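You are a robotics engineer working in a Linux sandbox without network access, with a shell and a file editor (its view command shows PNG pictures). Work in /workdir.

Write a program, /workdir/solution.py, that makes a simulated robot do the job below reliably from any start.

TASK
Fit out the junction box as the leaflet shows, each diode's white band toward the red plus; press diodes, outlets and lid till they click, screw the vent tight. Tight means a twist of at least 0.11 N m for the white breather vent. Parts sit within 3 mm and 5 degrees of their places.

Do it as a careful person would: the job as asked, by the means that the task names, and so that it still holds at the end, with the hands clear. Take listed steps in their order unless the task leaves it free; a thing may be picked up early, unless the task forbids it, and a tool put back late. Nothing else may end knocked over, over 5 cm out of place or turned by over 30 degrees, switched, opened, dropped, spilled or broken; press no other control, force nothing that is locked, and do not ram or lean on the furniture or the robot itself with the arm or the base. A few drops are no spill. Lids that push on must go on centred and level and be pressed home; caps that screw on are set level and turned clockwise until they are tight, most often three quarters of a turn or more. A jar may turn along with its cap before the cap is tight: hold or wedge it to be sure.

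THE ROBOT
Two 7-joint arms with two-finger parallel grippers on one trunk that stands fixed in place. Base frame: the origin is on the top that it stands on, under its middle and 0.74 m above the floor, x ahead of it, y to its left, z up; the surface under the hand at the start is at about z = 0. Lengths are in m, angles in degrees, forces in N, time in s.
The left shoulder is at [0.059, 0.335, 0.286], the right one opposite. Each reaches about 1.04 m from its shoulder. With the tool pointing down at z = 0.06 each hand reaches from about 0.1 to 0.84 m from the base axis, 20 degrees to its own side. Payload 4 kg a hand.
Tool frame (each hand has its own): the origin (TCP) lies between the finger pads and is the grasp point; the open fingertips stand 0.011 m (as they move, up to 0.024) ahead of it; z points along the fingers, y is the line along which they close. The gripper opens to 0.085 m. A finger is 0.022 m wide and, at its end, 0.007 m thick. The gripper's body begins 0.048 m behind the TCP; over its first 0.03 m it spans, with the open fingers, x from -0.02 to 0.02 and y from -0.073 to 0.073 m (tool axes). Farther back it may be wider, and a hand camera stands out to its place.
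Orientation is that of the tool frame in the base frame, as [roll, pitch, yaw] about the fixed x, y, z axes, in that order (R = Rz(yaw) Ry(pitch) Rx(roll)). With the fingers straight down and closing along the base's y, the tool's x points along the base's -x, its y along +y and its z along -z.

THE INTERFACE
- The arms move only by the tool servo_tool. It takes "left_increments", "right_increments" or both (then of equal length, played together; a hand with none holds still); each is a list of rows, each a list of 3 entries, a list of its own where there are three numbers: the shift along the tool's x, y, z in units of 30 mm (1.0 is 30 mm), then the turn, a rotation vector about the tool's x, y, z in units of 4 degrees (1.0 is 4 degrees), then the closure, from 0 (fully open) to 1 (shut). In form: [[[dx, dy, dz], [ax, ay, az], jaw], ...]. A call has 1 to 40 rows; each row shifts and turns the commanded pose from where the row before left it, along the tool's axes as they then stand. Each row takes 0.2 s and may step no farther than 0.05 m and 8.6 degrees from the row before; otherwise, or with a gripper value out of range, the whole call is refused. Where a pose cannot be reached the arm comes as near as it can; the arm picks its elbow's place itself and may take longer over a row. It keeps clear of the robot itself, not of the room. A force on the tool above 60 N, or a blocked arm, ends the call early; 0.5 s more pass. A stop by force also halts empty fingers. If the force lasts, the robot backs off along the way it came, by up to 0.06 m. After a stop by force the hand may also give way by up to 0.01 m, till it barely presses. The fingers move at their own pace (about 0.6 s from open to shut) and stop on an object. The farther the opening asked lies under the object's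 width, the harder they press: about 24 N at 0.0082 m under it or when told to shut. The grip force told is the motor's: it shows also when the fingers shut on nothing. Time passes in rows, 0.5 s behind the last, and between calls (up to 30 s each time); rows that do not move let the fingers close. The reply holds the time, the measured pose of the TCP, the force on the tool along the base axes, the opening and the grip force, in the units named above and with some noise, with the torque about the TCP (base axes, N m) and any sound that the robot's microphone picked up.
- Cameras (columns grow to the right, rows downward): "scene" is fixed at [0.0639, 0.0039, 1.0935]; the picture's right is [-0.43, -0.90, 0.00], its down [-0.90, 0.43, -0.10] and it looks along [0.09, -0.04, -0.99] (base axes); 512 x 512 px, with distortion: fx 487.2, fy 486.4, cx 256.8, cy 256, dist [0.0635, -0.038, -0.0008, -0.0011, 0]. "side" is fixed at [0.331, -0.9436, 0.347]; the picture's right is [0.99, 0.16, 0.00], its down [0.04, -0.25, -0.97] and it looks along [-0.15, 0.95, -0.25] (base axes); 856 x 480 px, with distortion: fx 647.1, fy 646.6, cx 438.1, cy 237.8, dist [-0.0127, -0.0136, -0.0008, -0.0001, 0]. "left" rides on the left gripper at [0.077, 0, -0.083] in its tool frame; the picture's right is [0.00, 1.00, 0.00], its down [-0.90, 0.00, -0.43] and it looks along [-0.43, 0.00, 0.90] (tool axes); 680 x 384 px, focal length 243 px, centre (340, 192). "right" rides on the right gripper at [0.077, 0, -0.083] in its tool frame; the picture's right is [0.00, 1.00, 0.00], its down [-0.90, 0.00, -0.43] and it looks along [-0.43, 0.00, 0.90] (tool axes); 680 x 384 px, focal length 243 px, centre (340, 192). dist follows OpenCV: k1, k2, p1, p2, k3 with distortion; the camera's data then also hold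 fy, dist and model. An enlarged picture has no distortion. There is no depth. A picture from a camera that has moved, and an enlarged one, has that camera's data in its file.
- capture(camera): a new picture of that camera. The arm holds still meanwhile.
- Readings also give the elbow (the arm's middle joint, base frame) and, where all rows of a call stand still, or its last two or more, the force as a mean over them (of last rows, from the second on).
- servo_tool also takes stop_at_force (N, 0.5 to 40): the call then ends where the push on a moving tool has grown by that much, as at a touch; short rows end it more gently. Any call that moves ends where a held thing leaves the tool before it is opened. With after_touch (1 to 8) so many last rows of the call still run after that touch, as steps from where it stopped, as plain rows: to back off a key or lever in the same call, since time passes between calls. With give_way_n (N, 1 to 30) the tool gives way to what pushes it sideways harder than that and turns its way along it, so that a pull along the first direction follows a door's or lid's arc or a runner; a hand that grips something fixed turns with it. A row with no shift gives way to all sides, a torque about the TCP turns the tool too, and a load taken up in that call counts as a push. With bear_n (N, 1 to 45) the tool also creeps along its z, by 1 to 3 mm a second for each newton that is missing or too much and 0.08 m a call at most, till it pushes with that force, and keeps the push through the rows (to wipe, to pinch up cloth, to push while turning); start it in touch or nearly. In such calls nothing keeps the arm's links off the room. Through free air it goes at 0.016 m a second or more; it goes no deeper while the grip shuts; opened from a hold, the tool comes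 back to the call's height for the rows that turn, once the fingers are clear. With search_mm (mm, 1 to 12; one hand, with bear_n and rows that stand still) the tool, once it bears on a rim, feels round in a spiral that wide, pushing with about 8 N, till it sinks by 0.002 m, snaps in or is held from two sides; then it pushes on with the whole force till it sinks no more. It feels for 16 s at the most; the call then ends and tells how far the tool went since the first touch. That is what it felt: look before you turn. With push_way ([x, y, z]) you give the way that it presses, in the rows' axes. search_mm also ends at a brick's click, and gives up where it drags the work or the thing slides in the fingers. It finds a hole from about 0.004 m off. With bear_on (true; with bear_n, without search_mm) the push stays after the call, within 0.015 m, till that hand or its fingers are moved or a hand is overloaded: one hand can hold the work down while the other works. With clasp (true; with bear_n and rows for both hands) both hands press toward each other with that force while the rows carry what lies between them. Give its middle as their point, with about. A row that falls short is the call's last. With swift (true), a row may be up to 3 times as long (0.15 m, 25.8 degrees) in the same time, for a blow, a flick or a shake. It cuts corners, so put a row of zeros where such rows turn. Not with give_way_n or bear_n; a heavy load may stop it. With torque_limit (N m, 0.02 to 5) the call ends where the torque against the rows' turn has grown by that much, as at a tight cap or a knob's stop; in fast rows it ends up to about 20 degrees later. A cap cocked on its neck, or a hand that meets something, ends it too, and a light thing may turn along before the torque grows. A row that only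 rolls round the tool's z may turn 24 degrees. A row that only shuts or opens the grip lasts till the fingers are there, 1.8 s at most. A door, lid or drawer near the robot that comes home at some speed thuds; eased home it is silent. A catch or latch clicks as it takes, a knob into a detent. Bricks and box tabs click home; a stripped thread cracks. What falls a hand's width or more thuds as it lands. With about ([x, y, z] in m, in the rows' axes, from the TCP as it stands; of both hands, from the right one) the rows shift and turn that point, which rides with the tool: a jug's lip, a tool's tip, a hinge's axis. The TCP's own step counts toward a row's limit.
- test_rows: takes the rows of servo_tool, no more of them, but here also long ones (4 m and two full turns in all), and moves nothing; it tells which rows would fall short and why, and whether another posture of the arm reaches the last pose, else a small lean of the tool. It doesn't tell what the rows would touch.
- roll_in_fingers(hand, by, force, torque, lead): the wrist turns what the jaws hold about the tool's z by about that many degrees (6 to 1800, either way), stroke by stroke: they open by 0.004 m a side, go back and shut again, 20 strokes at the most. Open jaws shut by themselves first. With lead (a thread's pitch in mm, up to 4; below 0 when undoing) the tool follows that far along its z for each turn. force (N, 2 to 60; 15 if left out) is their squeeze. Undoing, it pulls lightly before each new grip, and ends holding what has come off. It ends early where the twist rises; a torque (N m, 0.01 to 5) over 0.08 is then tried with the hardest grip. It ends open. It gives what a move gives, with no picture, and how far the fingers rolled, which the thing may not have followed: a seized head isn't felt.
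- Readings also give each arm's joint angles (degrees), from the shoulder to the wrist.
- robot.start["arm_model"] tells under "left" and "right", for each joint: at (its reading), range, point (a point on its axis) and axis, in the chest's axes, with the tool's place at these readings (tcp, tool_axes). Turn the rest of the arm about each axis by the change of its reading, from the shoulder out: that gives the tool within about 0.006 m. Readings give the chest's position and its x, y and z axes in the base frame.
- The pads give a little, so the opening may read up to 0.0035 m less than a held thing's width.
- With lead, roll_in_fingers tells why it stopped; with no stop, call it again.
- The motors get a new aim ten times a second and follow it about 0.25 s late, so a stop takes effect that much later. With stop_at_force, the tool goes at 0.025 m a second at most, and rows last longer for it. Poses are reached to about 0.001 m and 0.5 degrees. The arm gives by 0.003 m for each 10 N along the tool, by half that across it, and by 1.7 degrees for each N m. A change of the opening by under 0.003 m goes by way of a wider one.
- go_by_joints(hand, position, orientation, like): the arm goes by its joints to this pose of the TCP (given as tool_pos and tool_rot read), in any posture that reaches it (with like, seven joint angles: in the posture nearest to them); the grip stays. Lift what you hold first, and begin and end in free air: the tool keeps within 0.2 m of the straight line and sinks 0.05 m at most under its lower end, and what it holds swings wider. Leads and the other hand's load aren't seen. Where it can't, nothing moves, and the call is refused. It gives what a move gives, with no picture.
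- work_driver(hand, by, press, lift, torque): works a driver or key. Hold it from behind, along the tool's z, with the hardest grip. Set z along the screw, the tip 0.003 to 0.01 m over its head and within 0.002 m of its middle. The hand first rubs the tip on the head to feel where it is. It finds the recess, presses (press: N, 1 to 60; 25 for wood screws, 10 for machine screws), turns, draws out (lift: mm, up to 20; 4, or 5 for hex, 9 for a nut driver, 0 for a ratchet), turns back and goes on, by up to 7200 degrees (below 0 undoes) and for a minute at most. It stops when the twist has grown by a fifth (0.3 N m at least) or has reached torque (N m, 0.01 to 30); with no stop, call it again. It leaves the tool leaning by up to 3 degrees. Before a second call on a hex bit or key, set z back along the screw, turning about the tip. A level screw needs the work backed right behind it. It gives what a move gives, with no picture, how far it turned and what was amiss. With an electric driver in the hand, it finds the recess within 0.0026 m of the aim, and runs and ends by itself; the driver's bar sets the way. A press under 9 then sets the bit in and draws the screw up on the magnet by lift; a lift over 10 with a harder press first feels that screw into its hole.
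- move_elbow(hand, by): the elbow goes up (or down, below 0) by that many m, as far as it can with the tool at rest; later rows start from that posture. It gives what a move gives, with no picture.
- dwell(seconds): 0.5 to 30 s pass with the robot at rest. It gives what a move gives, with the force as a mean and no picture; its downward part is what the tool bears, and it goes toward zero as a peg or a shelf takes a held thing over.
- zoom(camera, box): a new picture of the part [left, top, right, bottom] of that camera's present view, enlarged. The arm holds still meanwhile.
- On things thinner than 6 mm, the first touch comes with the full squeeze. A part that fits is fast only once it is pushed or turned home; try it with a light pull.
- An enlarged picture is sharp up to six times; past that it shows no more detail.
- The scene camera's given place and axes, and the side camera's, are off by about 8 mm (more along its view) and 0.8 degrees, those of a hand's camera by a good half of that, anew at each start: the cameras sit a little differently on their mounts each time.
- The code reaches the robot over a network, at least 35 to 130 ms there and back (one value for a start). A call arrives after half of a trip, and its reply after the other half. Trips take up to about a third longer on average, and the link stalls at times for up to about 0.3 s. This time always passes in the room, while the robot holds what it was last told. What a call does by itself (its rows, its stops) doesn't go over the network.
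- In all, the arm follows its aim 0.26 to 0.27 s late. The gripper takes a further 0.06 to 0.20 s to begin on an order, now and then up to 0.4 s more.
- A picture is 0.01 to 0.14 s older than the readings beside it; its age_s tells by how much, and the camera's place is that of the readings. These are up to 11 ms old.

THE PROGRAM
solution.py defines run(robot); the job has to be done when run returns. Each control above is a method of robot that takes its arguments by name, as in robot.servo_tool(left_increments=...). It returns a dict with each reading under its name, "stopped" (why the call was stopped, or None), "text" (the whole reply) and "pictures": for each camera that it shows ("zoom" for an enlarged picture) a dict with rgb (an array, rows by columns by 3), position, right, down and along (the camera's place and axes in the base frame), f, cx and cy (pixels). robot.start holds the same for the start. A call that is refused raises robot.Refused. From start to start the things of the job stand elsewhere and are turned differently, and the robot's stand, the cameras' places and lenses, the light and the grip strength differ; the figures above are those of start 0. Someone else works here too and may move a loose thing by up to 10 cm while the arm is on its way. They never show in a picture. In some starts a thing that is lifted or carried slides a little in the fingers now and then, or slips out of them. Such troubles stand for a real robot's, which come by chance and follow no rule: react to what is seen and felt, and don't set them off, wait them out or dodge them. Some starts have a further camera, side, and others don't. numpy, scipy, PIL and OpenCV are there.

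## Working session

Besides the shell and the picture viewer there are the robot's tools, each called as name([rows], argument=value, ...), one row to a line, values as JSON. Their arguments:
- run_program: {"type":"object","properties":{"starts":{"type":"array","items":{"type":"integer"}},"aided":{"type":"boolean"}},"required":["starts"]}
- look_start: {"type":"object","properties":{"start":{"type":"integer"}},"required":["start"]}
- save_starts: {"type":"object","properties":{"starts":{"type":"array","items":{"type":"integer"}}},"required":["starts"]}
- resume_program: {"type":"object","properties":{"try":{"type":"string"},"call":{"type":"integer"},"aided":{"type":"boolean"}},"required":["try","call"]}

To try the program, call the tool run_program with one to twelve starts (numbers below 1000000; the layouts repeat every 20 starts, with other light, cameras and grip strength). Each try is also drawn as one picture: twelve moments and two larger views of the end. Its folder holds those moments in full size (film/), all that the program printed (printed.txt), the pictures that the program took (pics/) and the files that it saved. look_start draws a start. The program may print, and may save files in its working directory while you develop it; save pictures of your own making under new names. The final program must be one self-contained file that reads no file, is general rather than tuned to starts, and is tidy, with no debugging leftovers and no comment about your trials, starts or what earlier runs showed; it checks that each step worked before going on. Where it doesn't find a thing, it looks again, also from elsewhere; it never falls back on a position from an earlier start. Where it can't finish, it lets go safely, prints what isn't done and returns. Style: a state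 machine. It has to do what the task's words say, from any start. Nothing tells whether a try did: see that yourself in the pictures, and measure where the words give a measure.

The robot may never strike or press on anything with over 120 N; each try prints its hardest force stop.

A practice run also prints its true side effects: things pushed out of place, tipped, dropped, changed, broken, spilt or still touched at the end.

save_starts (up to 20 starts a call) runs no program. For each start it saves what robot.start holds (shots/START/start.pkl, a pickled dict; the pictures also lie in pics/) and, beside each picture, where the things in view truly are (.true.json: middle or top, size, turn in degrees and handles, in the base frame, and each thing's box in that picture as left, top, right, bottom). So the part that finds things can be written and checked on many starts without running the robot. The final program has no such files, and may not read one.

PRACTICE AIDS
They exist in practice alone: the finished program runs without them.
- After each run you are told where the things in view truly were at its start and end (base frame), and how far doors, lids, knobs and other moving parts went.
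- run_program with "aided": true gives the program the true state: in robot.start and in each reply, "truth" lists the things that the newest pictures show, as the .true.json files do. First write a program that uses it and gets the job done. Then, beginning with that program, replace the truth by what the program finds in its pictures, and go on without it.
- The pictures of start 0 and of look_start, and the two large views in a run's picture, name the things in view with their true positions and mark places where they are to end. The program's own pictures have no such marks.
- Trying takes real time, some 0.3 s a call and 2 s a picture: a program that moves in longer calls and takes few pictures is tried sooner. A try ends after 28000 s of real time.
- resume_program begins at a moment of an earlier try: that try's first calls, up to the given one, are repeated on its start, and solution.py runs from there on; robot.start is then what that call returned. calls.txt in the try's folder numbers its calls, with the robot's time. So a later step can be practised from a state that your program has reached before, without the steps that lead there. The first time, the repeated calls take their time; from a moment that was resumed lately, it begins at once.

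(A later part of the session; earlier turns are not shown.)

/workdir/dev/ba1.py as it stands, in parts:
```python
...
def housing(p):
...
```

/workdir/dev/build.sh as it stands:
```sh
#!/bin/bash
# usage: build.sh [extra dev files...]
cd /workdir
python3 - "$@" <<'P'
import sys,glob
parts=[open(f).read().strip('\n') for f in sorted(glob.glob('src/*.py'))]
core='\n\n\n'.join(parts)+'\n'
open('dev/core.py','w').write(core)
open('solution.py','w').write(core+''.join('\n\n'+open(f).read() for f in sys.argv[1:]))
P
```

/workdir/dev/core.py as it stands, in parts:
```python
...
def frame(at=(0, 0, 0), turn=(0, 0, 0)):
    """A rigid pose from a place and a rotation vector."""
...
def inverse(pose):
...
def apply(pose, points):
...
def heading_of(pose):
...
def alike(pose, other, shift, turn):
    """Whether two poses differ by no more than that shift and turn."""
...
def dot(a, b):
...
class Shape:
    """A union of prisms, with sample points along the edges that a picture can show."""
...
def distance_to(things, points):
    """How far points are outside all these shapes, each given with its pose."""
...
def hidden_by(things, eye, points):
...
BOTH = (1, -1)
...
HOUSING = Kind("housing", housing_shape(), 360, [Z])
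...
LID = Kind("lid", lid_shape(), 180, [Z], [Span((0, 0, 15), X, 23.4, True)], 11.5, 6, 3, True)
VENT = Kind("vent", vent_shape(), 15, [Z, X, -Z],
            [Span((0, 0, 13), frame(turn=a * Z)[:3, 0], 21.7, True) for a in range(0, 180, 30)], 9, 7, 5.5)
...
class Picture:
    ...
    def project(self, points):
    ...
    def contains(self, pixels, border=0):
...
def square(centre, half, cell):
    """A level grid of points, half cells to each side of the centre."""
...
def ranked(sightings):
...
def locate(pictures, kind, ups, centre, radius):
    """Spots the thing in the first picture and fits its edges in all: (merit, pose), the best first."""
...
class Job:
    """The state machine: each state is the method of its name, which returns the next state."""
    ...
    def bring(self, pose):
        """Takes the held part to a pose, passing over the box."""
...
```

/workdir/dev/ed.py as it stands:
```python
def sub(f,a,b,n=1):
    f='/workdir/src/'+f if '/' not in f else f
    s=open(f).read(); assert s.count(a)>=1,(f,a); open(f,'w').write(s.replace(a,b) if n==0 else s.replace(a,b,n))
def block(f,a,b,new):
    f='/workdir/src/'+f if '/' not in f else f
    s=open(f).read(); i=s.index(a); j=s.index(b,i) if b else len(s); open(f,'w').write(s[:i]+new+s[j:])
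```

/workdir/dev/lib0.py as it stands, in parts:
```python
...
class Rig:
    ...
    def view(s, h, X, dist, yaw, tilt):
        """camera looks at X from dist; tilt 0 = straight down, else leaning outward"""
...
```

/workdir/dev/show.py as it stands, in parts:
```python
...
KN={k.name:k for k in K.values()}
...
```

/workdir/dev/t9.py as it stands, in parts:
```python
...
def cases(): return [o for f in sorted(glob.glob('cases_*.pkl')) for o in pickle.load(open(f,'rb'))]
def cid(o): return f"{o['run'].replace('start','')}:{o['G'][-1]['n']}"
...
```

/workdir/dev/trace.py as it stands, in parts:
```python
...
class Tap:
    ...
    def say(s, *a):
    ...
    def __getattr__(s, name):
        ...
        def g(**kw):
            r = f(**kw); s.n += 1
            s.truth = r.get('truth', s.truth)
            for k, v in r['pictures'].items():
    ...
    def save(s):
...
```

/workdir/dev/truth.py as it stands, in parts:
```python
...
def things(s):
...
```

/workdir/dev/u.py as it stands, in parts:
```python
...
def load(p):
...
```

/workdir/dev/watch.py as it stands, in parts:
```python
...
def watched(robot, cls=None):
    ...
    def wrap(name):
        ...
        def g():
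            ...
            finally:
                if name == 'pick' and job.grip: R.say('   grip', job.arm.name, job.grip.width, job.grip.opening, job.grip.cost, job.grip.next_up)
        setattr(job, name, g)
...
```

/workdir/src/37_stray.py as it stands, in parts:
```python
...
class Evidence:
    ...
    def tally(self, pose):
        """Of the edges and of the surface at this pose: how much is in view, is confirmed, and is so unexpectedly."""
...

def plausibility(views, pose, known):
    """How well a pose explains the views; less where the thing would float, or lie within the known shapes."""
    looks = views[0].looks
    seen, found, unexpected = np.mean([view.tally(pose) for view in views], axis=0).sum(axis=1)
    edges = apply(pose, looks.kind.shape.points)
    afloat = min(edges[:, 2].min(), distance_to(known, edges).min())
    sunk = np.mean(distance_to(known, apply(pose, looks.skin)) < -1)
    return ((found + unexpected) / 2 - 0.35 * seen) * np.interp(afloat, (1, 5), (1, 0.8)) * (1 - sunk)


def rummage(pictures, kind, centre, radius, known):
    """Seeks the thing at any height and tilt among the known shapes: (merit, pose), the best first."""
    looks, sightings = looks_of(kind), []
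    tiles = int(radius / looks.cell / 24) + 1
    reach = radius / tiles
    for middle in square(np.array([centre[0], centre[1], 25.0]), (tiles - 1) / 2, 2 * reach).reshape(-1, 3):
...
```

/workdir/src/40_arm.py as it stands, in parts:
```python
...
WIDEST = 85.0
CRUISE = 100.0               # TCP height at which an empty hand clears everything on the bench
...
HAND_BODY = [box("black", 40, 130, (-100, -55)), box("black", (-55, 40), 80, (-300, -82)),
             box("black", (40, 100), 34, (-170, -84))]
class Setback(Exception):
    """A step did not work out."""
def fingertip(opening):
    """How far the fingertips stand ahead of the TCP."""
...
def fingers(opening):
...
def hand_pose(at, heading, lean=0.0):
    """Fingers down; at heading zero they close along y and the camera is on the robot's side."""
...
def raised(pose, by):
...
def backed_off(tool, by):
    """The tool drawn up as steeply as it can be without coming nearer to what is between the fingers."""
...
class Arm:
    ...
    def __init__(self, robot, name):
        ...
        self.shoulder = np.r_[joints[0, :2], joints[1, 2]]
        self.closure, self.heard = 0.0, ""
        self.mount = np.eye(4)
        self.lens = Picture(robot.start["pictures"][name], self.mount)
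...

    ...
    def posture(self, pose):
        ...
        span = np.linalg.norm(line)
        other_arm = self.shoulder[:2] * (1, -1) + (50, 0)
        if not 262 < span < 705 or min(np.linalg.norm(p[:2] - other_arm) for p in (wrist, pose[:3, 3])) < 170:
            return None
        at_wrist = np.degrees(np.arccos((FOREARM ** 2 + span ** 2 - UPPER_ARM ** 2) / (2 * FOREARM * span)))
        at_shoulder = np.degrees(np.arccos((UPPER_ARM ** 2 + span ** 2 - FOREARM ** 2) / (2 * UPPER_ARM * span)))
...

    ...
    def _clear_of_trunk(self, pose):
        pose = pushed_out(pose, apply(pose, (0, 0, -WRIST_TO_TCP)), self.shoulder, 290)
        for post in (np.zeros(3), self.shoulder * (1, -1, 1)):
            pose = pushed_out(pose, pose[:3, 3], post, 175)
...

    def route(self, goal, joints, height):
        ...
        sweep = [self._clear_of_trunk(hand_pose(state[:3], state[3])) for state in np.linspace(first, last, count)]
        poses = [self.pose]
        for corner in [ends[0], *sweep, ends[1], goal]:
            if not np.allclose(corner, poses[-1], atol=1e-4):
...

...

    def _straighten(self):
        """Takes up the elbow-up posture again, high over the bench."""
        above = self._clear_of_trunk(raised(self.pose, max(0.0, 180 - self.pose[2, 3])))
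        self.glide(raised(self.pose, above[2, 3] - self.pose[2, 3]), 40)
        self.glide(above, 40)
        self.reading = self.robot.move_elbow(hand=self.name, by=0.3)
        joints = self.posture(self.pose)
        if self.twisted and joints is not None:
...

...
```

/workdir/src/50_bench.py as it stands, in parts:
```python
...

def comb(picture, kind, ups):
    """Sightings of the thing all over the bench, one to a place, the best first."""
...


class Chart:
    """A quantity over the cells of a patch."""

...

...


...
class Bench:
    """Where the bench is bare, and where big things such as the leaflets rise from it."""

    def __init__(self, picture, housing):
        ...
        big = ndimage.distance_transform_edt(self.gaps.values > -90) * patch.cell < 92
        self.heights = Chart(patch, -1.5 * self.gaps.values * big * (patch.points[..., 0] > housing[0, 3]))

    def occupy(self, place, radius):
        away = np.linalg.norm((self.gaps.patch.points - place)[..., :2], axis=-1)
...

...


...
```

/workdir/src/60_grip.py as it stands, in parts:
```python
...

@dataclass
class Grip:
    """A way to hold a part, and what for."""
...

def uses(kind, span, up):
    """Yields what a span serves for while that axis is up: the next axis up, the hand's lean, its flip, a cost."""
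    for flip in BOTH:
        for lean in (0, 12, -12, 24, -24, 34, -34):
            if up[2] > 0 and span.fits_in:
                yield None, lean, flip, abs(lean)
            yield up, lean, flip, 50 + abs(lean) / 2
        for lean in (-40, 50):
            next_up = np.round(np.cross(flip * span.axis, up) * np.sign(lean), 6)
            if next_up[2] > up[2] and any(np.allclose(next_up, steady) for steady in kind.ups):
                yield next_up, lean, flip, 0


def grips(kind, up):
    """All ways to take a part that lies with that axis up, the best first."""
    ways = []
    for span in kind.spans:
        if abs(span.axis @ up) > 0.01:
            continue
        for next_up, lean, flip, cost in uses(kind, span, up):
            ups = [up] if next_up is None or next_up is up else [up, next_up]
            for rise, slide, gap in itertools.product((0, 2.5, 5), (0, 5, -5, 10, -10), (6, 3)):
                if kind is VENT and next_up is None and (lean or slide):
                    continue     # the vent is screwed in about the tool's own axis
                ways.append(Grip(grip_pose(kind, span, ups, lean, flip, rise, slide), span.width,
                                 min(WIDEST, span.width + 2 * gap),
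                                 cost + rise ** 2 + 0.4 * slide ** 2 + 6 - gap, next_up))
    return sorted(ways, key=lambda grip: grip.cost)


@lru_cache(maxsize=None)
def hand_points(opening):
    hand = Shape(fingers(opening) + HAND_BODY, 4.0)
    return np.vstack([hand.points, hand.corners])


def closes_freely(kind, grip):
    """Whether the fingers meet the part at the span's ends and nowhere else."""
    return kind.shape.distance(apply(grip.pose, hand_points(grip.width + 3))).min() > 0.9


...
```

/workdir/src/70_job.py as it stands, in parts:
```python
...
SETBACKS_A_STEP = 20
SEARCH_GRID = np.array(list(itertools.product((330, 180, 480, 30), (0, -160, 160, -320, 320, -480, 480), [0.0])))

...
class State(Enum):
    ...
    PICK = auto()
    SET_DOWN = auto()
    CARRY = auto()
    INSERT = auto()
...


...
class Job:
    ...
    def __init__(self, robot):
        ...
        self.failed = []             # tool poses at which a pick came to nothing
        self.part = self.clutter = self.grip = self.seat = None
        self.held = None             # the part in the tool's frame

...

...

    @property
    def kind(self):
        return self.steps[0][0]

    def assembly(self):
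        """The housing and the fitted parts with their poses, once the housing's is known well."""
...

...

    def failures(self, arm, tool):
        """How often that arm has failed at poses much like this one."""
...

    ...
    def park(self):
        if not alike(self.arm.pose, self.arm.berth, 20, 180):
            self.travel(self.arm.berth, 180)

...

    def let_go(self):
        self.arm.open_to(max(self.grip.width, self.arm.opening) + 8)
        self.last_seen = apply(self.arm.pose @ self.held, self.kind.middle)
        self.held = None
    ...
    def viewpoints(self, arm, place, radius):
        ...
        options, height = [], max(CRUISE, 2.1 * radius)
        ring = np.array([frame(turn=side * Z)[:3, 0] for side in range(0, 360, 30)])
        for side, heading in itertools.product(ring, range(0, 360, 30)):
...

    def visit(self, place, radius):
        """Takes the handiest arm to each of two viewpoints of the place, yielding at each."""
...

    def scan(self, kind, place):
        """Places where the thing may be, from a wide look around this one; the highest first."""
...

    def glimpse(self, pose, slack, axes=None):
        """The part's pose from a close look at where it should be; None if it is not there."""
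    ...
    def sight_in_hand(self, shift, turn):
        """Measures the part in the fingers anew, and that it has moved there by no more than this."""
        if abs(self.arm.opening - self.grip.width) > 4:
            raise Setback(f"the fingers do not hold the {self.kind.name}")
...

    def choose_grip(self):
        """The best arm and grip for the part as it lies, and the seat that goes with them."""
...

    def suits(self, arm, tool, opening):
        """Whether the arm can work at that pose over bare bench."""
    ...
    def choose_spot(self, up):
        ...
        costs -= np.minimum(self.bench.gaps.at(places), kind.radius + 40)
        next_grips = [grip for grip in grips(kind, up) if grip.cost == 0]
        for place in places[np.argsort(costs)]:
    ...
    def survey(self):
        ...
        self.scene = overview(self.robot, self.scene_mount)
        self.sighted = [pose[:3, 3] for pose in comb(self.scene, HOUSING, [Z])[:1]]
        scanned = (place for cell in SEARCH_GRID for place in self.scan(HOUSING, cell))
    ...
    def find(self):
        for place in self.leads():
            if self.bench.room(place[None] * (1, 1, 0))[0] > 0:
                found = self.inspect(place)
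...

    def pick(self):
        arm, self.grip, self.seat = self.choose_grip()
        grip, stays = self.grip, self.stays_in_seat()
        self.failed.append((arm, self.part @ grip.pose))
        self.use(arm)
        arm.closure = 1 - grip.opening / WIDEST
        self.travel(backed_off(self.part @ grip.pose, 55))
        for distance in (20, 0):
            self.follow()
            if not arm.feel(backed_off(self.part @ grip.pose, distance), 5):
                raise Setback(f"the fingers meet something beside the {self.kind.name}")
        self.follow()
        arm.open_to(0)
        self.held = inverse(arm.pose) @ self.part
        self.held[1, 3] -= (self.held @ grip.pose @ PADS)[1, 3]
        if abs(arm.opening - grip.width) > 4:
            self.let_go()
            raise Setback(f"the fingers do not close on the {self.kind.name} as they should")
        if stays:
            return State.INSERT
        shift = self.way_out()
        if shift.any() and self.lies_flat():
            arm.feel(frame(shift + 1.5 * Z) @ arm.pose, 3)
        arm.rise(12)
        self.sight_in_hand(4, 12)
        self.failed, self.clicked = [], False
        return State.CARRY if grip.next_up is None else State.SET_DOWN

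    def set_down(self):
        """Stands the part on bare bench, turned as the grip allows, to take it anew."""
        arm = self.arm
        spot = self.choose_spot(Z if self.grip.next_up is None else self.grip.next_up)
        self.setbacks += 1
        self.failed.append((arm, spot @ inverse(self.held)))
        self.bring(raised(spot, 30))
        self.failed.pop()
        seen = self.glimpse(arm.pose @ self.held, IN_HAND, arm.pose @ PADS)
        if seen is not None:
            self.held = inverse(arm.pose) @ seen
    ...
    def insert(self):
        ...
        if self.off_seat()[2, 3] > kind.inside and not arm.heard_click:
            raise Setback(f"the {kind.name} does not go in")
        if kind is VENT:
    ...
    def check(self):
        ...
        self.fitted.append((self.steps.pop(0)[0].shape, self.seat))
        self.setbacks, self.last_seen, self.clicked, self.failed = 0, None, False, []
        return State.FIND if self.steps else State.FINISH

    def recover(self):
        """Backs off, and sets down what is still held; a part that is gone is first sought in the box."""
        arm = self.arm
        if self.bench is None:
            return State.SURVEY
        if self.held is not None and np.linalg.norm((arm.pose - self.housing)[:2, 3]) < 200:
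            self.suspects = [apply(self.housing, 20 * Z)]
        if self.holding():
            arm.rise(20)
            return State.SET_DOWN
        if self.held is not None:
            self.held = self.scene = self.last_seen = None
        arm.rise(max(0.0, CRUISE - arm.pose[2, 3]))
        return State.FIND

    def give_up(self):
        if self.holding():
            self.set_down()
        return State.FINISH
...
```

```bash
cd /workdir && cp -r src /tmp/src_before_$(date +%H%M) && cat > /tmp/e.py <<'E'
from ed import *
# ---- arm
block('40_arm.py','''        other_arm = self.shoulder[:2]''','''        at_wrist =''','''        if not 262 < span < 705 or np.linalg.norm((wrist - self.other_arm)[:2]) < 165:
            return None
''')
sub('40_arm.py','''        self.closure, self.heard = 0.0, ""
''','''        self.other_arm = self.shoulder * (1, -1, 1) + 50 * X
        self.closure, self.heard, self.trail = 0.0, "", []
''')
sub('40_arm.py',"for post in (np.zeros(3), self.shoulder * (1, -1, 1)):","for post in (np.zeros(3), self.other_arm):")
block('40_arm.py','''        poses = [self.pose]
        for corner in''','''    def _straighten''','''        return self._through([ends[0], *sweep, ends[1], goal])

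    def _through(self, corners):
        poses = [self.pose]
        for corner in corners:
            if not np.allclose(corner, poses[-1], atol=1e-4):
                poses += between(poses[-1], corner, 45, 8.4)
        return poses[1:] or poses

    def travel(self, goal, height, room):
        """Goes to the goal, at least that high and higher where room(pose) runs short on the way."""
        joints = self.posture(goal)
        if joints is None:
            raise Setback("a pose is out of reach")
        for attempt in range(3):
            if attempt == 2:
                self._retrace()
            if attempt or self.twisted:
                self._straighten()
            wanted = min(20, room(self.pose) - 1, room(goal) - 1)
            for level in np.linspace(height, 330, 7):
                poses = self.route(goal, joints, level)
                if min(map(room, poses)) >= wanted:
                    break
            if self.can_follow(poses):
                self.trail = poses
                if not self.play(self.rows(poses) + self.rest(2)):
                    raise Setback(self.reading["stopped"])
                return
        raise Setback("the arm finds no way to a pose")

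    def way_back(self):
        """The poses of the last journey, from the nearest one back to the first."""
        nearest = np.argmin([np.linalg.norm(pose - self.pose) for pose in self.trail] or [0])
        return self.trail[nearest::-1]

    def _retrace(self):
        poses = [raised(pose, max(0.0, ALOFT - pose[2, 3])) for pose in [self.pose, *self.way_back()]]
        self.play(self.rows(self._through(poses)))

''')
sub('40_arm.py',"max(0.0, 180 - self.pose[2, 3])","max(0.0, ALOFT - self.pose[2, 3])")
sub('40_arm.py','''PADS = ''','''ALOFT = 180.0                # TCP height at which the arm may change its posture
PADS = ''')
sub('70_job.py',"self.travel(self.arm.berth, 180)","self.travel(self.arm.berth, ALOFT)")
# ---- bench
sub('50_bench.py','''MAST =''','''WORK_AREA, BACK = 480, 290   # how far around the housing parts are sought, and how far behind it a hand may go
MAST =''')
sub('50_bench.py','''and where big things such as the leaflets rise from it."""''','''and how high things may rise from it behind and beside the work."""''')
block('50_bench.py','''        self.heights = Chart''','''    def occupy''','''        offsets = patch.points - patch.centre
        behind, outlying = offsets[..., 0], np.linalg.norm(offsets, axis=-1) > WORK_AREA
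        leaflets = -1.5 * self.gaps.values * (big & (behind > 0))
        fixtures = 130 * (outlying & (behind > -100) & (self.gaps.values < -10))
        self.heights = Chart(patch, np.max([leaflets, fixtures, 1000 * (behind > BACK)], axis=0))

    def includes(self, place):
        """Whether a place lies in the work area, and not in one of the big things."""
        place = place * (1, 1, 0)
        return np.linalg.norm(place - self.gaps.patch.centre) < WORK_AREA + 40 and self.room(place[None])[0] > 0

''')
# ---- grips
block('60_grip.py','def uses(',None,'''def uses(kind, span, up):
    """Yields what a span serves for while that axis is up: the next axis up, the hand's lean, its flip, a cost."""
    for flip in BOTH:
        for lean in (0, 12, -12, 24, -24, 34, -34, 46, -46):
            if up[2] > 0 and span.fits_in and abs(lean) < 40:
                yield None, lean, flip, abs(lean)
            yield up, lean, flip, 50 + abs(lean) / 2
        for lean in (-40, 50):
            next_up = np.round(np.cross(flip * span.axis, up) * np.sign(lean), 6)
            if next_up[2] > up[2] and any(np.allclose(next_up, steady) for steady in kind.ups):
                yield next_up, lean, flip, 0


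def grips(kind, up, rises=RISES, slides=SLIDES):
    """All ways to take a part that lies with that axis up, the best first."""
    ways = []
    for span in kind.spans:
        if abs(span.axis @ up) > 0.01:
            continue
        for (next_up, lean, flip, cost), rise, slide in itertools.product(uses(kind, span, up), rises, slides):
            if next_up is not up and (rise > 5 or abs(slide) > 10):
                continue         # so scant a hold serves only to move the part
            if kind is VENT and next_up is None and (lean or slide):
                continue         # the vent is screwed in about the tool's own axis
            ups = [up] if next_up is None or next_up is up else [up, next_up]
            pose = grip_pose(kind, span, ups, lean, flip, rise, slide)
            cost += rise * min(rise, 6) + 0.4 * slide ** 2
            ways += [Grip(pose, span.width, min(WIDEST, span.width + 2 * gap), cost + extra, next_up)
                     for gap, extra in GAPS.items()]
    return sorted(ways, key=lambda grip: grip.cost)


@lru_cache(maxsize=None)
def hand_points(opening):
    hand = Shape(fingers(opening) + HAND_BODY, 4.0)
    return np.vstack([hand.points, hand.corners])


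def takes_hold(kind, grip):
    """Whether the pads, well within their edges, meet the part at the span's ends, and nothing else of the hand does."""
    across, along = np.mgrid[-9:10, 2:24].reshape(2, -1)
    pads = [np.c_[across, np.full(len(along), side * (grip.width / 2 - 0.2)), fingertip(grip.width) - along]
            for side in BOTH]
    return (all(kind.shape.distance(apply(grip.pose, pad)).min() < 0 for pad in pads)
            and kind.shape.distance(apply(grip.pose, hand_points(grip.width + 3))).min() > 0.9)


def squeeze(room):
    """What it costs to work with so little room."""
    return 10 * max(0.0, 3.5 - room) ** 2
''')
sub('60_grip.py','''@dataclass
class Grip''','''RISES = (0, 2, 4, 6, 8, 10, 13, 16)      # by how much the fingertips may stay higher than they could go
SLIDES = np.arange(-15, 16, 2.5)         # and how far beside the middle of a span
GAPS = {6: 0, 3: 3, 1.5: 25}             # what each gap between the open fingers and the part costs


@dataclass
class Grip''')
# ---- job
J='70_job.py'
sub(J,"(330, 180, 480, 30)","(300, 140, 460)")
sub(J,'''SEARCH_GRID =''','''COMPASS = np.array([frame(turn=heading * Z)[:3, 0] for heading in range(0, 360, 30)])
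SEARCH_GRID =''')
sub(J,'''    SET_DOWN = auto()
''','''    NUDGE = auto()
    SET_DOWN = auto()
''')
sub(J,'''        self.part = self.clutter =''','''        self.drags = []              # shifts by which it was to be dragged
        self.part = self.clutter =''')
sub(J,'''    def failures(self''','''    def fingers_fit(self):
        """Whether the fingers stand as far apart as the grip has them."""
        return -4 < self.arm.opening - self.grip.width < 1.6

    def failures(self''')
sub(J,"if abs(self.arm.opening - self.grip.width) > 4:","if not self.fingers_fit():")
block(J,'''        ring = np.array([frame(turn=side''','''    def visit(''','''        for side, heading in itertools.product(COMPASS, range(0, 360, 30)):
            pose = hand_pose((0, 0, height), heading)
            pose[:2, 3] = (place + 0.65 * height * side - apply(pose, arm.lens.eye))[:2]
            joints = arm.posture(pose)
            in_view = arm.lens.contains(arm.lens.project(apply(inverse(pose), place + radius * COMPASS))).all()
            if in_view and joints is not None and not self.failures(arm, pose) and self.room(pose, WIDEST) > 25:
                hidden = hidden_by(self.assembly(), apply(pose, arm.lens.eye), place + 8 * COMPASS).mean()
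                options.append((pose, side, arm.sign * joints[6], 600 * hidden + 5 * max(0.0, 110 - pose[0, 3])))
        pairs = []
        for first, second in itertools.permutations(options, 2):
            poses, sides, spins, costs = zip(first, second)
            if dot(*sides) < 0.8:
                turning = abs(spins[0] - arm.spin) + abs(spins[1] - spins[0])
                pairs.append((turning + 200 * dot(*sides) + sum(costs), poses))
        return min(pairs, key=lambda pair: pair[0])[1] if pairs else None

''')
block(J,'''    def scan(''','''    def glimpse(''','''    def scan(self, kind, place, anyhow=False):
        """Places where the thing may be, from a wide look around this one; those in the box first."""
        pictures = self.views(place, 105)
        if not pictures:
            return []
        sightings = locate(pictures, kind, kind.ups, place, 95)
        if anyhow:
            sightings += rummage(pictures, kind, place, 90, self.assembly())
        places = places_of(kind, sightings, 0.18 if anyhow else 0.25)[:4]
        return sorted(places, key=lambda found: anyhow and distance_to(self.assembly(), found) > kind.radius)

    def leads(self):
        """Yields places where the part may be, looking ever harder."""
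        kind = self.kind
        while self.suspects:
            places = self.scan(kind, self.suspects[0], anyhow=True)
            del self.suspects[0]
            yield from places
        if self.last_seen is not None:
            yield self.last_seen
        for afresh in (False, True):
            if afresh:
                self.park()
                self.scene, self.visited = overview(self.robot, self.scene_mount), []
                self.bench = Bench(self.scene, self.housing)
            for place in comb(self.scene, kind, kind.ups if afresh else [Z]) if self.scene else []:
                if all(np.linalg.norm(place - other) > 15 for other in self.visited):
                    yield place
        yield from self.scan(kind, apply(self.housing, 20 * Z), anyhow=True)
        for place in filter(self.bench.includes, SEARCH_GRID):
            yield from self.scan(kind, place, anyhow=self.setbacks >= SETBACKS_A_STEP // 2)
        yield from apply(self.housing, list(itertools.product((-28, 28), (-45, 0, 45), [20])))

    def inspect(self, place, again=True):
        """Looks closely at a place; tells whether the part in work lies there."""
        kind = self.kind
        pictures = self.views(place, kind.radius + 18)
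        merit, pose = (pictures and locate(pictures, kind, kind.ups, place, 30) or [(0, None)])[0]
        if pictures and merit < 0.6:
            merit, pose = ranked([(merit - 0.1, pose), *rummage(pictures, kind, place, 30, self.assembly())])[0]
        if merit < 0.33:
            return False
        middle = apply(pose, kind.middle)
        if again and merit < 0.7 and np.linalg.norm((middle - place)[:2]) > 20:
            return self.inspect(middle, again=False)
        self.part, self.last_seen, self.clutter = pose, middle, None
        if apply(pose, kind.shape.corners)[:, 2].min() < 4:
            self.clutter = clutter_around(pictures, middle, self.assembly() + [(kind.shape, pose)])
        return True

''')
block(J,'''    def choose_grip(''','''    def suits(''','''    def tightness(self, grip):
        """What the lack of room for a grip costs; too much where the fingers would meet the box, open or closing."""
        tool = self.part @ grip.pose
        if min(self.room(tool, grip.opening), self.room(tool, grip.width - 1)) < 0.4:
            return np.inf
        return squeeze(self.room(tool, grip.opening, self.clutter))

    def choose_grip(self):
        """The best arm and grip for the part as it lies and the seat that goes with them, or None."""
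        _, up, self.part = self.upward()
        ways, stays = grips(self.kind, up), self.stays_in_seat()
        if not self.lies_flat():
            ways = [grip for grip in ways if (grip.next_up is None) == stays]
        best, lowest = None, 400
        for grip, arm in itertools.product(ways, self.arms):
            if grip.cost > lowest:
                break
            tool = self.part @ grip.pose
            joints = arm.posture(tool)
            if joints is None or arm.posture(backed_off(tool, 70)) is None:
                continue
            cost = grip.cost + (abs(arm.sign * joints[6] - arm.spin) / 100 if arm is self.arm else 15)
            cost += 20 * self.failures(arm, tool) + stretch(arm, tool[:3, 3]) / 10
            cost += self.tightness(grip) if cost < lowest and takes_hold(self.kind, grip) else np.inf
            if cost < lowest:
                seat = self.seat_for(arm, grip) if grip.next_up is None else None
                if seat is not None or grip.next_up is not None:
                    best, lowest = (arm, grip, seat), cost
        return best

    def choose_drag(self):
        """The arm, the pose of its shut fingers on the part's top, and the shift that gains the part most room."""
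        edges = apply(self.part, self.kind.shape.points)
        top = edges[edges[:, 2] > edges[:, 2].max() - 2].mean(axis=0)
        around = np.vstack([edges[::5] + 12 * side for side in COMPASS])

        def drawback(shift):
            caught = np.mean([distance_to(self.assembly(), edges + share * shift) < -1 for share in (0.2, 0.5, 1)])
            free = np.minimum(distance_to(self.assembly(), around + shift), self.trunk.distance(around + shift) / 4)
            if self.clutter:
                free = np.minimum(free, self.clutter.at(around + shift))
            return (300 * caught - 5 * np.minimum(free, 8).mean() + sum(shift @ other > 300 for other in self.drags) * 8
                    + np.linalg.norm(top + shift - self.housing[:3, 3]) / 5)

        shift, options = min(22 * COMPASS @ self.housing[:3, :3].T, key=drawback), []
        for arm, heading, offset in itertools.product(self.arms, range(0, 360, 45), square(0, 2, 3).reshape(-1, 3)):
            tool = hand_pose(top + offset + fingertip(0) * Z, heading_of(self.housing) + heading)
            room = min(self.room(frame(share * shift) @ tool, 0) for share in (0, 0.5, 1))
            if room > 0.8 and arm.posture(tool) is not None:
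                cost = squeeze(room) + offset @ offset + 20 * self.failures(arm, tool) + 15 * (arm is not self.arm)
                options.append((-cost, (arm, tool, shift)))
        if not options:
            self.setbacks += SETBACKS_A_STEP // 4
            raise Setback(f"the fingers cannot get at the {self.kind.name}")
        return ranked(options)[0][1]

''')
sub(J,"[grip for grip in grips(kind, up) if grip.cost == 0]","[grip for grip in grips(kind, up, [0], [0]) if grip.cost == 0]")
sub(J,"self.sighted = [pose[:3, 3] for pose in comb(self.scene, HOUSING, [Z])[:1]]","self.sighted = [place - HOUSING.middle for place in comb(self.scene, HOUSING, [Z])[:1]]")
sub(J,"if self.bench.room(place[None] * (1, 1, 0))[0] > 0:","if self.bench.includes(place):")
block(J,'''    def pick(''','''    def set_down(''','''    def pick(self):
        """Grips the part, and lifts it unless it lies in its seat already."""
        choice = self.choose_grip() if len(self.failed) < 4 + 2 * len(self.drags) else None
        if choice is None:
            return State.NUDGE
        arm, self.grip, self.seat = choice
        grip, stays = self.grip, self.stays_in_seat()
        self.failed.append((arm, self.part @ grip.pose))
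        self.use(arm)
        self.approach()
        arm.open_to(0)
        self.held = inverse(arm.pose) @ self.part
        self.held[1, 3] -= (self.held @ grip.pose @ PADS)[1, 3]
        if not (self.fingers_fit() and (stays or self.lift())):
            self.let_go()
            raise Setback(f"the {self.kind.name} does not come up in the fingers as it should")
        if stays:
            return State.INSERT
        self.sight_in_hand(4, 12)
        self.failed, self.drags, self.suspects, self.clicked = [], [], [], False
        return State.CARRY if grip.next_up is None else State.SET_DOWN

    def nudge(self):
        """Drags a part that cannot be gripped toward more room, by a light push on its top."""
        arm, tool, shift = self.choose_drag()
        self.setbacks += 1
        self.drags.append(shift)
        self.use(arm)
        arm.closure = 1.0
        self.travel(raised(tool, 30))
        if arm.feel(raised(tool, 4), 5) and not arm.feel(raised(tool, -8), 1):
            arm.bear(4, 6)
            arm.glide(frame(shift) @ arm.pose, 2, stop_at_force=8)
            self.last_seen = self.last_seen + shift / 2
        arm.rise(45)
        return State.FIND

''')
sub(J,'''    def let_go(self):
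        self.arm.open_to(max(self.grip.width, self.arm.opening) + 8)
''','''    def approach(self):
        """Brings the open fingers astride the part, looking at it on the way."""
        arm, grip = self.arm, self.grip
        arm.closure = 1 - grip.opening / WIDEST
        self.travel(backed_off(self.part @ grip.pose, 55))
        for distance in (20, 0):
            self.follow()
            if not arm.feel(backed_off(self.part @ grip.pose, distance), 5):
                if not alike(arm.pose, self.part @ grip.pose, 2, 5):
                    raise Setback(f"the fingers meet something beside the {self.kind.name}")
                arm.rise(0.5)
        self.follow()

    def lift(self):
        """Lifts the gripped part a little; tells whether it came freely, with nothing fixed between the fingers."""
        arm, shift = self.arm, self.way_out()
        if np.linalg.norm(arm.read("moment")) > 0.35 or np.linalg.norm(arm.read("ft_force")[:2]) > 9:
            return False
        if shift.any() and self.lies_flat():
            arm.feel(frame(shift + 1.5 * Z) @ arm.pose, 3)
        return arm.glide(raised(arm.pose, 12), 5, stop_at_force=12) or arm.read("ft_force")[2] > -5

    def let_go(self):
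        self.arm.open_to(max(self.grip.width, self.arm.opening) + 8)
''')
sub(J,"self.setbacks, self.last_seen, self.clicked, self.failed = 0, None, False, []","self.setbacks, self.last_seen, self.clicked = 0, None, False\n        self.failed, self.drags, self.suspects = [], [], []")
block(J,'''    def recover(''','''    def give_up(''','''    def recover(self):
        """Backs off, and sets down what is still held; a part that is gone is first sought where the hand has been."""
        arm = self.arm
        if self.bench is None:
            return State.SURVEY
        if self.held is not None:
            place = np.mean([arm.pose, *arm.way_back()[:3]], axis=0)[:3, 3] * (1, 1, 0)
            away = np.linalg.norm(place - self.housing[:3, 3])
            self.suspects = [apply(self.housing, 20 * Z)] if away < 200 else []
            if self.holding():
                arm.rise(20)
                return State.SET_DOWN
            self.suspects += [place] if away > 50 else []
            self.held = self.scene = self.last_seen = None
        arm.rise(max(0.0, CRUISE - arm.pose[2, 3]))
        return State.FIND

''')
block('50_bench.py','def comb(','class Chart','''def places_of(kind, sightings, least):
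    """The distinct places of the sightings with at least that merit, the best first."""
    places = []
    for merit, pose in ranked(sightings):
        place = apply(pose, kind.middle)
        if merit > least and all(np.linalg.norm(place - other) > 20 for other in places):
            places.append(place)
    return places


def comb(picture, kind, ups):
    """Places all over the bench where the thing may be, the best first."""
    sightings = [locate([picture], kind, ups, centre, DISTRICT_RADIUS) for centre in DISTRICTS]
    return places_of(kind, itertools.chain(*sightings), 0.25)


''')
block('37_stray.py','def plausibility(','def rummage(','''def plausibility(views, pose, known):
    """How well a pose explains the views.

    It counts less where the thing would float or lie within the known shapes, and away from
    those, where other things may look like it."""
    looks = views[0].looks
    seen, found, unexpected = np.mean([view.tally(pose) for view in views], axis=0).sum(axis=1)
    edges = apply(pose, looks.kind.shape.points)
    away = distance_to(known, edges).min()
    borne = np.interp(min(edges[:, 2].min(), away), (1, 5), (1, 0.8))
    sunk = np.mean(distance_to(known, apply(pose, looks.skin)) < -1)
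    return ((found + unexpected) / 2 - 0.35 * seen) * borne * (1 - sunk) - np.interp(away, (5, 15), (0, 0.2))


''')
sub('/workdir/dev/trace.py',"            r = f(**kw); s.n += 1\n","            if _tm.time()-s.t0 > 3000: raise TimeoutError('dev cap')\n            r = f(**kw); s.n += 1\n")
E
PYTHONPATH=/workdir/dev python3 /tmp/e.py && dev/build.sh && python3 -c "import solution" && cat /tmp/t9_wide.txt
```

```text
(no output)
```

```bash
cd /workdir && cat > /tmp/e.py <<'E'
from ed import *
J='70_job.py'
sub(J,'''    def let_go(self):
        self.arm.open_to(max(self.grip.width, self.arm.opening) + 8)
''','''    def let_go(self, opening=None):
        self.arm.open_to(opening or max(self.grip.width, self.arm.opening) + 8)
''')
sub(J,'''            self.let_go()
            raise Setback(f"the {self.kind.name} does not come''','''            self.let_go(grip.opening)
            raise Setback(f"the {self.kind.name} does not come''')
sub(J,''' or arm.read("ft_force")[2] > -5''','')
block(J,'''        if self.held is not None:
            place = np.mean''','''        arm.rise(max(0.0, CRUISE''','''        if self.holding():
            arm.rise(20)
            return State.SET_DOWN
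        if self.held is not None:
            place = np.mean([arm.pose, *arm.way_back()[:3]], axis=0)[:3, 3] * (1, 1, 0)
            away = np.linalg.norm(place - self.housing[:3, 3])
            self.suspects = [self.box_middle] * int(away < 200) + [place] * int(away > 50)
            self.held = self.scene = self.last_seen = None
''')
sub(J,'''            raise Setback(f"the {kind.name} does not go in")''','''            self.suspects = [self.box_middle]
            raise Setback(f"the {kind.name} does not go in")''')
sub(J,"apply(self.housing, 20 * Z)","self.box_middle",0)
sub(J,'''    def assembly(self):''','''    @property
    def box_middle(self):
        return apply(self.housing, 20 * Z)

    def assembly(self):''')
sub(J,'''        self.drags.append(shift)
''','')
sub(J,'''key=drawback), []
''','''key=drawback), []
        self.drags.append(shift)
''')
block(J,'''        merit, pose = (pictures and''','''        if merit < 0.33''','''        if not pictures:
            return False
        merit, pose = next(iter(locate(pictures, kind, kind.ups, place, 30)), (0, None))
        if merit < 0.6:
            merit, pose = ranked([(merit - 0.1, pose), *rummage(pictures, kind, place, 30, self.assembly())])[0]
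''')
sub(J,'''            self.travel(self.arm.berth, ALOFT)
''','''            self.travel(self.arm.berth, ALOFT)
            self.arm.raise_elbow()
''')
sub('40_arm.py','''        self.reading = self.robot.move_elbow(hand=self.name, by=0.3)
''','''        self.raise_elbow()
''')
sub('40_arm.py','''    def _straighten(''','''    def raise_elbow(self):
        self.reading = self.robot.move_elbow(hand=self.name, by=0.3)

    def _straighten(''')
E
PYTHONPATH=/workdir/dev python3 /tmp/e.py && dev/build.sh && python3 -c "import solution" ; grep -h "move_elbow" runs/020*/trace.txt | cut -c1-330 | head -5; cat /tmp/t9_wide.txt; cat dev/mkres.py; ls dev/t1[01].py; head -30 dev/t10.py
```

```text
 #520 875.5 move_elbow l {'by': 0.3} [210.0, 80.5, 216.9] F [0.7, -0.3, 0.9] M [-0.01, 0.01, -0.04] w 85.1 0.1 left hand out of reach, approached as far as the arm can: row 1
 #540 934.3 move_elbow r {'by': 0.3} [268.8, -530.1, 220.6] F [-0.1, 0.5, 0.2] M [0.02, -0.03, 0.0] w 84.8 0.1 right hand out of reach, approached as far as the arm can: row 1
 #556 980.1 move_elbow r {'by': 0.3} [56.6, -620.2, 220.6] F [0.9, 0.0, -0.3] M [0.01, 0.03, 0.03] w 84.8 0.1 right hand out of reach, approached as far as the arm can: row 1
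 #570 1018.5 move_elbow l {'by': 0.3} [55.4, 621.4, 218.9] F [-0.2, 0.1, 0.4] M [-0.03, 0.02, 0.0] w 85.1 0.0 left hand out of reach, approached as far as the arm can: row 1
 #640 1224.5 move_elbow l {'by': 0.3} [-76.5, -221.0, 221.1] F [-0.8, -0.4, 0.5] M [0.01, -0.01, 0.01] w 85.1 0.0 left hand out of reach, approached as far as the arm can: row 1
"""usage: mkres.py RUN CALL -> dev/res.py holding the job state at that call"""
import sys,pickle,zlib,base64,itertools,numpy as np,cv2
import core as C
run,call=sys.argv[1],int(sys.argv[2])
S=pickle.load(open(f'../runs/{run}/snaps.pkl','rb')); k=max(n for n in S if n<=call); s=S[k]; print('state',k,s['state'],s['done'])
L=[d for d in pickle.load(open(f'../runs/{sys.argv[3] if len(sys.argv)>3 else run}/log.pkl','rb')) if d['cam']=='scene'][:9]
for d in L: d['rgb']=cv2.imdecode(d['rgb'],1)[:,:,::-1].copy()
w=dict(L[4]); sc=179/512; w.update(f=L[4]['f']*sc,cx=166+L[4]['cx']*sc,cy=166+L[4]['cy']*sc,rgb=np.zeros((512,512,3)))
class R:
    start={'pictures':{'scene':w}}; it=iter(L)
    def zoom(self,**k): return {'pictures':{'zoom':next(self.it)}}
p=C.overview(R(),np.eye(4))
s['scene']=dict(jpg=cv2.imencode('.jpg',p.rgb.astype(np.uint8),[cv2.IMWRITE_JPEG_QUALITY,80,cv2.IMWRITE_JPEG_SAMPLING_FACTOR,0x111111])[1].tobytes(),f=p.focal,cx=p.centre[0]+.5,cy=p.centre[1]+.5,**{k:list(map(float,w[k])) for k in('position','right','down','along')})
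blob=base64.b85encode(zlib.compress(pickle.dumps(s)))
open('res.py','w').write('_BLOB = %r\n'%blob+'''
def resumed(robot, cls=None):
    import zlib, base64
    s = _pk.loads(zlib.decompress(base64.b85decode(_BLOB)))
    st = dict(robot.start); st['pictures'] = dict(st.get('pictures') or {})
    for c in ('left', 'right', 'scene'): st['pictures'][c] = robot.capture(camera=c)['pictures'][c]
    if 'left_tool_pos' not in st: st.update({k: v for k, v in robot.dwell(seconds=0.5).items() if k != 'pictures'})
    class P:
        start = st
        def __getattr__(self, n): return getattr(robot, n)
    R, job = watched(P(), cls)
    for a, (m, g, c) in zip(job.arms, s['arms']): a.mount[:] = m; a.lens.given = g; a.closure = c; a.shoulder = np.array([59., -335*a.sign, 286])
    job.arm = job.arms[s['arm'] == 'right']
    for k in ('housing', 'held', 'seat', 'part', 'last_seen', 'scene_mount'): setattr(job, k, s[k])
    job.grip = s['grip'] and Grip(**s['grip'])
    for seat in s['seats']: job.fitted.append((job.steps.pop(0)[0].shape, seat))
    job.scene = Picture(dict(s['scene'], rgb=cv2.imdecode(np.frombuffer(s['scene']['jpg'], np.uint8), 1)), job.scene_mount)
    job.bench = Bench(job.scene, job.housing)
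    first = State[s['state'].upper()]; job.survey = lambda: first
    return R, job
def run(robot):
    R, job = resumed(robot)
    try: job.run()
    finally: R.save(); _pk.dump(R.snaps, open('snaps.pkl', 'wb'))
''')
print(len(blob))
dev/t10.py
dev/t11.py
from t9 import *
O={cid(o):o for o in cases()}; ims=[];lab=[]
for a in sys.argv[1:]:
    o=O[a]; P,known,kind=setup(o)
    for p in P[:2]:
        e=C.Evidence(p,kind,o['c'],o['r']+kind.radius+15); pa=e.patch
        im=C.sample(p.rgb,p.project(pa.points))[:,:,::-1].astype(np.uint8)
        g=np.zeros_like(im)
        for i in range(min(3,len(e.gains[1]))): g[...,2-i]=np.clip((e.gains[1][i]+1)*127,0,255)
        ims+=[cv2.resize(x,(380,380)) for x in (im,g)]; lab+=[a,str(C.bench_shade(p,pa.centre).round(2))]
mosaic(ims,4,'../view/a.png',labels=lab)
```

```bash
cd /workdir && cat > dev/e7.py <<'E'
class J(Job):
    dropped = set()
    def carry(self):
        k = len(self.steps); seed = int(abs(self.robot.start['pictures']['scene']['position'][2])*1e5)
        if k in self.dropped or k not in np.random.default_rng(seed).permutation(np.arange(1, 12))[:4]: return Job.carry(self)
        self.dropped.add(k)
        arm, kind, R = self.arm, self.kind, self.robot
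        dice = np.random.default_rng(seed + k)
        at = np.r_[dice.uniform(-55, 35), dice.uniform(-65, 65), 0]
        seat = self.seat.copy(); seat[:3, 3] = at + (0, 0, 62 if kind is VENT else 46)
        if kind is LID: seat[:2, 3] *= 0.7
        self.bring(self.housing @ seat @ frame(turn=(0, 0, dice.uniform(-35, 35))))
        arm.open_to(85); arm.rise(20); arm.open_to(0)
        R.say('   DROPPED at', at); print('drop', kind.name)
        raise Setback('on purpose')
def run(robot):
    R, job = watched(robot, J)
    try: job.run()
    finally: R.save(); _pk.dump(R.snaps, open('snaps.pkl', 'wb'))
E
cat > /tmp/e.py <<'E'
from ed import *
sub('/workdir/dev/watch.py',"                if name == 'pick' and job.grip:","                if name == 'nudge': R.say('   drag', job.drags[-1])\n                if name == 'pick' and job.grip:")
E
PYTHONPATH=/workdir/dev python3 /tmp/e.py; dev/build.sh dev/trace.py dev/watch.py dev/e7.py
cat > dev/t14.py <<'E'
"""offline grip/drag planning on stored stray cases"""
from t9 import *
def fakejob(s):
    st=pickle.load(open('../shots/0/start.pkl','rb'))
    class Rb: start=st; Refused=KeyError
    job=C.Job(Rb()); job.housing=s['housing']
    for seat in s['seats']: job.fitted.append((job.steps.pop(0)[0].shape,seat))
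    class B:
        def room(self,p): return np.full(len(p),np.inf)
    job.bench=B(); return job
def desc(job):
    t=time.process_time(); ch=job.choose_grip(); t=time.process_time()-t
    loc=C.apply(C.inverse(job.housing)@job.part,job.kind.middle).round()
    if ch:
        a,g,seat=ch; tool=job.part@g.pose
        return f"{job.kind.name[:5]} {loc} up {job.part[2,:3].round(1)} t {t:.0f} {a.name} w {g.width} o {g.opening} c {g.cost:.0f} tight {job.tightness(g):.0f} lean {np.degrees(np.arccos(-tool[2,2])):.0f}"
    try:
        t2=time.process_time(); a,tool,sh=job.choose_drag(); d=f"drag {sh.round()} t {time.process_time()-t2:.0f}"
    except C.Setback as e: d='NO DRAG'
    return f"{job.kind.name[:5]} {loc} up {job.part[2,:3].round(1)} t {t:.0f} NO GRIP {d}"
if __name__=='__main__':
    O={cid(o):o for o in cases()}; seen=[]
    for r in pickle.load(open('t9_close.pkl','rb')):
        if not r['near']: continue
        q=r['S'][0][1]; o=O[r['id']]; c=C.apply(q,KN[o['name']].middle)
        if any(np.linalg.norm(c-x)<3 for x in seen): continue
        seen.append(c); job=fakejob(o['s']); job.part=q; print(r['id'],desc(job),flush=True)
E
cd dev; OMP_NUM_THREADS=1 python3 t14.py; cat /tmp/t9_wide.txt
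```

```text
019_1:68 termi [108.  71.   5.] up [-0. -0.  1.] t 0 left w 40 o 52 c 0 tight 0 lean 1
019_1:242 termi [ 54. 249.  17.] up [ 0. -0.  1.] t 0 left w 18 o 30 c 50 tight 0 lean 0
019_11:76 termi [ 23. -25.  18.] up [-0.   1.  -0.1] t 10 left w 10 o 16 c 95 tight 8 lean 16
019_13:77 termi [-25.  35.  16.] up [-0.  0.  1.] t 5 left w 18 o 24 c 85 tight 6 lean 11
019_13:194 termi [ 3. 55. 20.] up [-0.  1. -0.] t 23 left w 40 o 52 c 120 tight 4 lean 0
019_3:74 termi [-29. -10.  28.] up [-0.6 -0.3  0.8] t 0 left w 18 o 30 c 56 tight 0 lean 40
019_3:190 termi [-33. -17.  29.] up [-0.6 -0.4  0.7] t 0 left w 18 o 24 c 53 tight 7 lean 46
019_4:75 termi [-32.  27.  28.] up [0.8 0.  0.7] t 0 left w 18 o 30 c 0 tight 0 lean 9
019_4:190 termi [ 3. 25. 20.] up [0. 1. 0.] t 3 left w 40 o 52 c 68 tight 0 lean 24
019_4:234 termi [-217.  -11.   15.] up [-0.  0.  1.] t 0 left w 18 o 30 c 50 tight 0 lean 0
019_6:77 termi [-92. -26.  12.] up [-0.   1.  -0.1] t 1 left w 10 o 22 c 50 tight 0 lean 7
019_6:225 termi [-25. -10.  21.] up [0.3 0.  1. ] t 1 left w 18 o 24 c 62 tight 2 lean 5
019_6:772 termi [-22.  -9.  23.] up [-0.3 -0.1  0.9] t 0 left w 18 o 30 c 54 tight 1 lean 20
020_0:103 termi [115. 155.   5.] up [-0. -0.  1.] t 0 left w 40 o 52 c 0 tight 0 lean 1
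020_0:469 vent [ 4. 24. 63.] up [-0.3 -0.1  1. ] t 1 left w 21.7 o 33.7 c 50 tight 0 lean 16
020_14:469 lid [11. 33. 44.] up [0.  0.1 1. ] t 0 left w 23.4 o 35.4 c 50 tight 0 lean 4
020_15:72 termi [-57. 132.   6.] up [-0. -0.  1.] t 0 left w 40 o 52 c 0 tight 0 lean 1
020_15:215 diode [-37. -17.  17.] up [ 1. -0. -0.] t 0 left w 23 o 35 c 0 tight 4 lean 40
020_15:433 diode [-75. 142.  11.] up [1. 0. 0.] t 0 right w 23 o 35 c 0 tight 0 lean 39
020_15:719 diode [-97. 138.  12.] up [-0.7  0.2  0.7] t 0 right w 23 o 35 c 0 tight 0 lean 12
020_2:332 diode [ 39. -23.  19.] up [ 0.  0. -1.] t 30 left w 23 o 29 c 118 tight 30 lean 12
020_3:127 termi [ 6. 58. 19.] up [-0.  1. -0.] t 34 left w 40 o 46 c 153 tight 2 lean 0
020_3:236 termi [-27.  10.  19.] up [-0.  1. -0.] t 2 left w 40 o 52 c 66 tight 0 lean 24
020_3:488 diode [  3. -31.  27.] up [1. 0. 0.] t 0 left w 19 o 31 c 54 tight 0 lean 1
020_3:2735 diode [-6. 51. 24.] up [0.5 0.8 0.2] t 37 NO GRIP drag [-22.  -0.   0.] t 2
020_4:239 diode [37. 40. 22.] up [-0.  1. -0.] t 52 NO GRIP drag [-11. -19.   0.] t 2
020_8:451 red o [-60.  58.  37.] up [0.9 0.  0.5] t 1 right w 17.8 o 29.8 c 56 tight 0 lean 49
```

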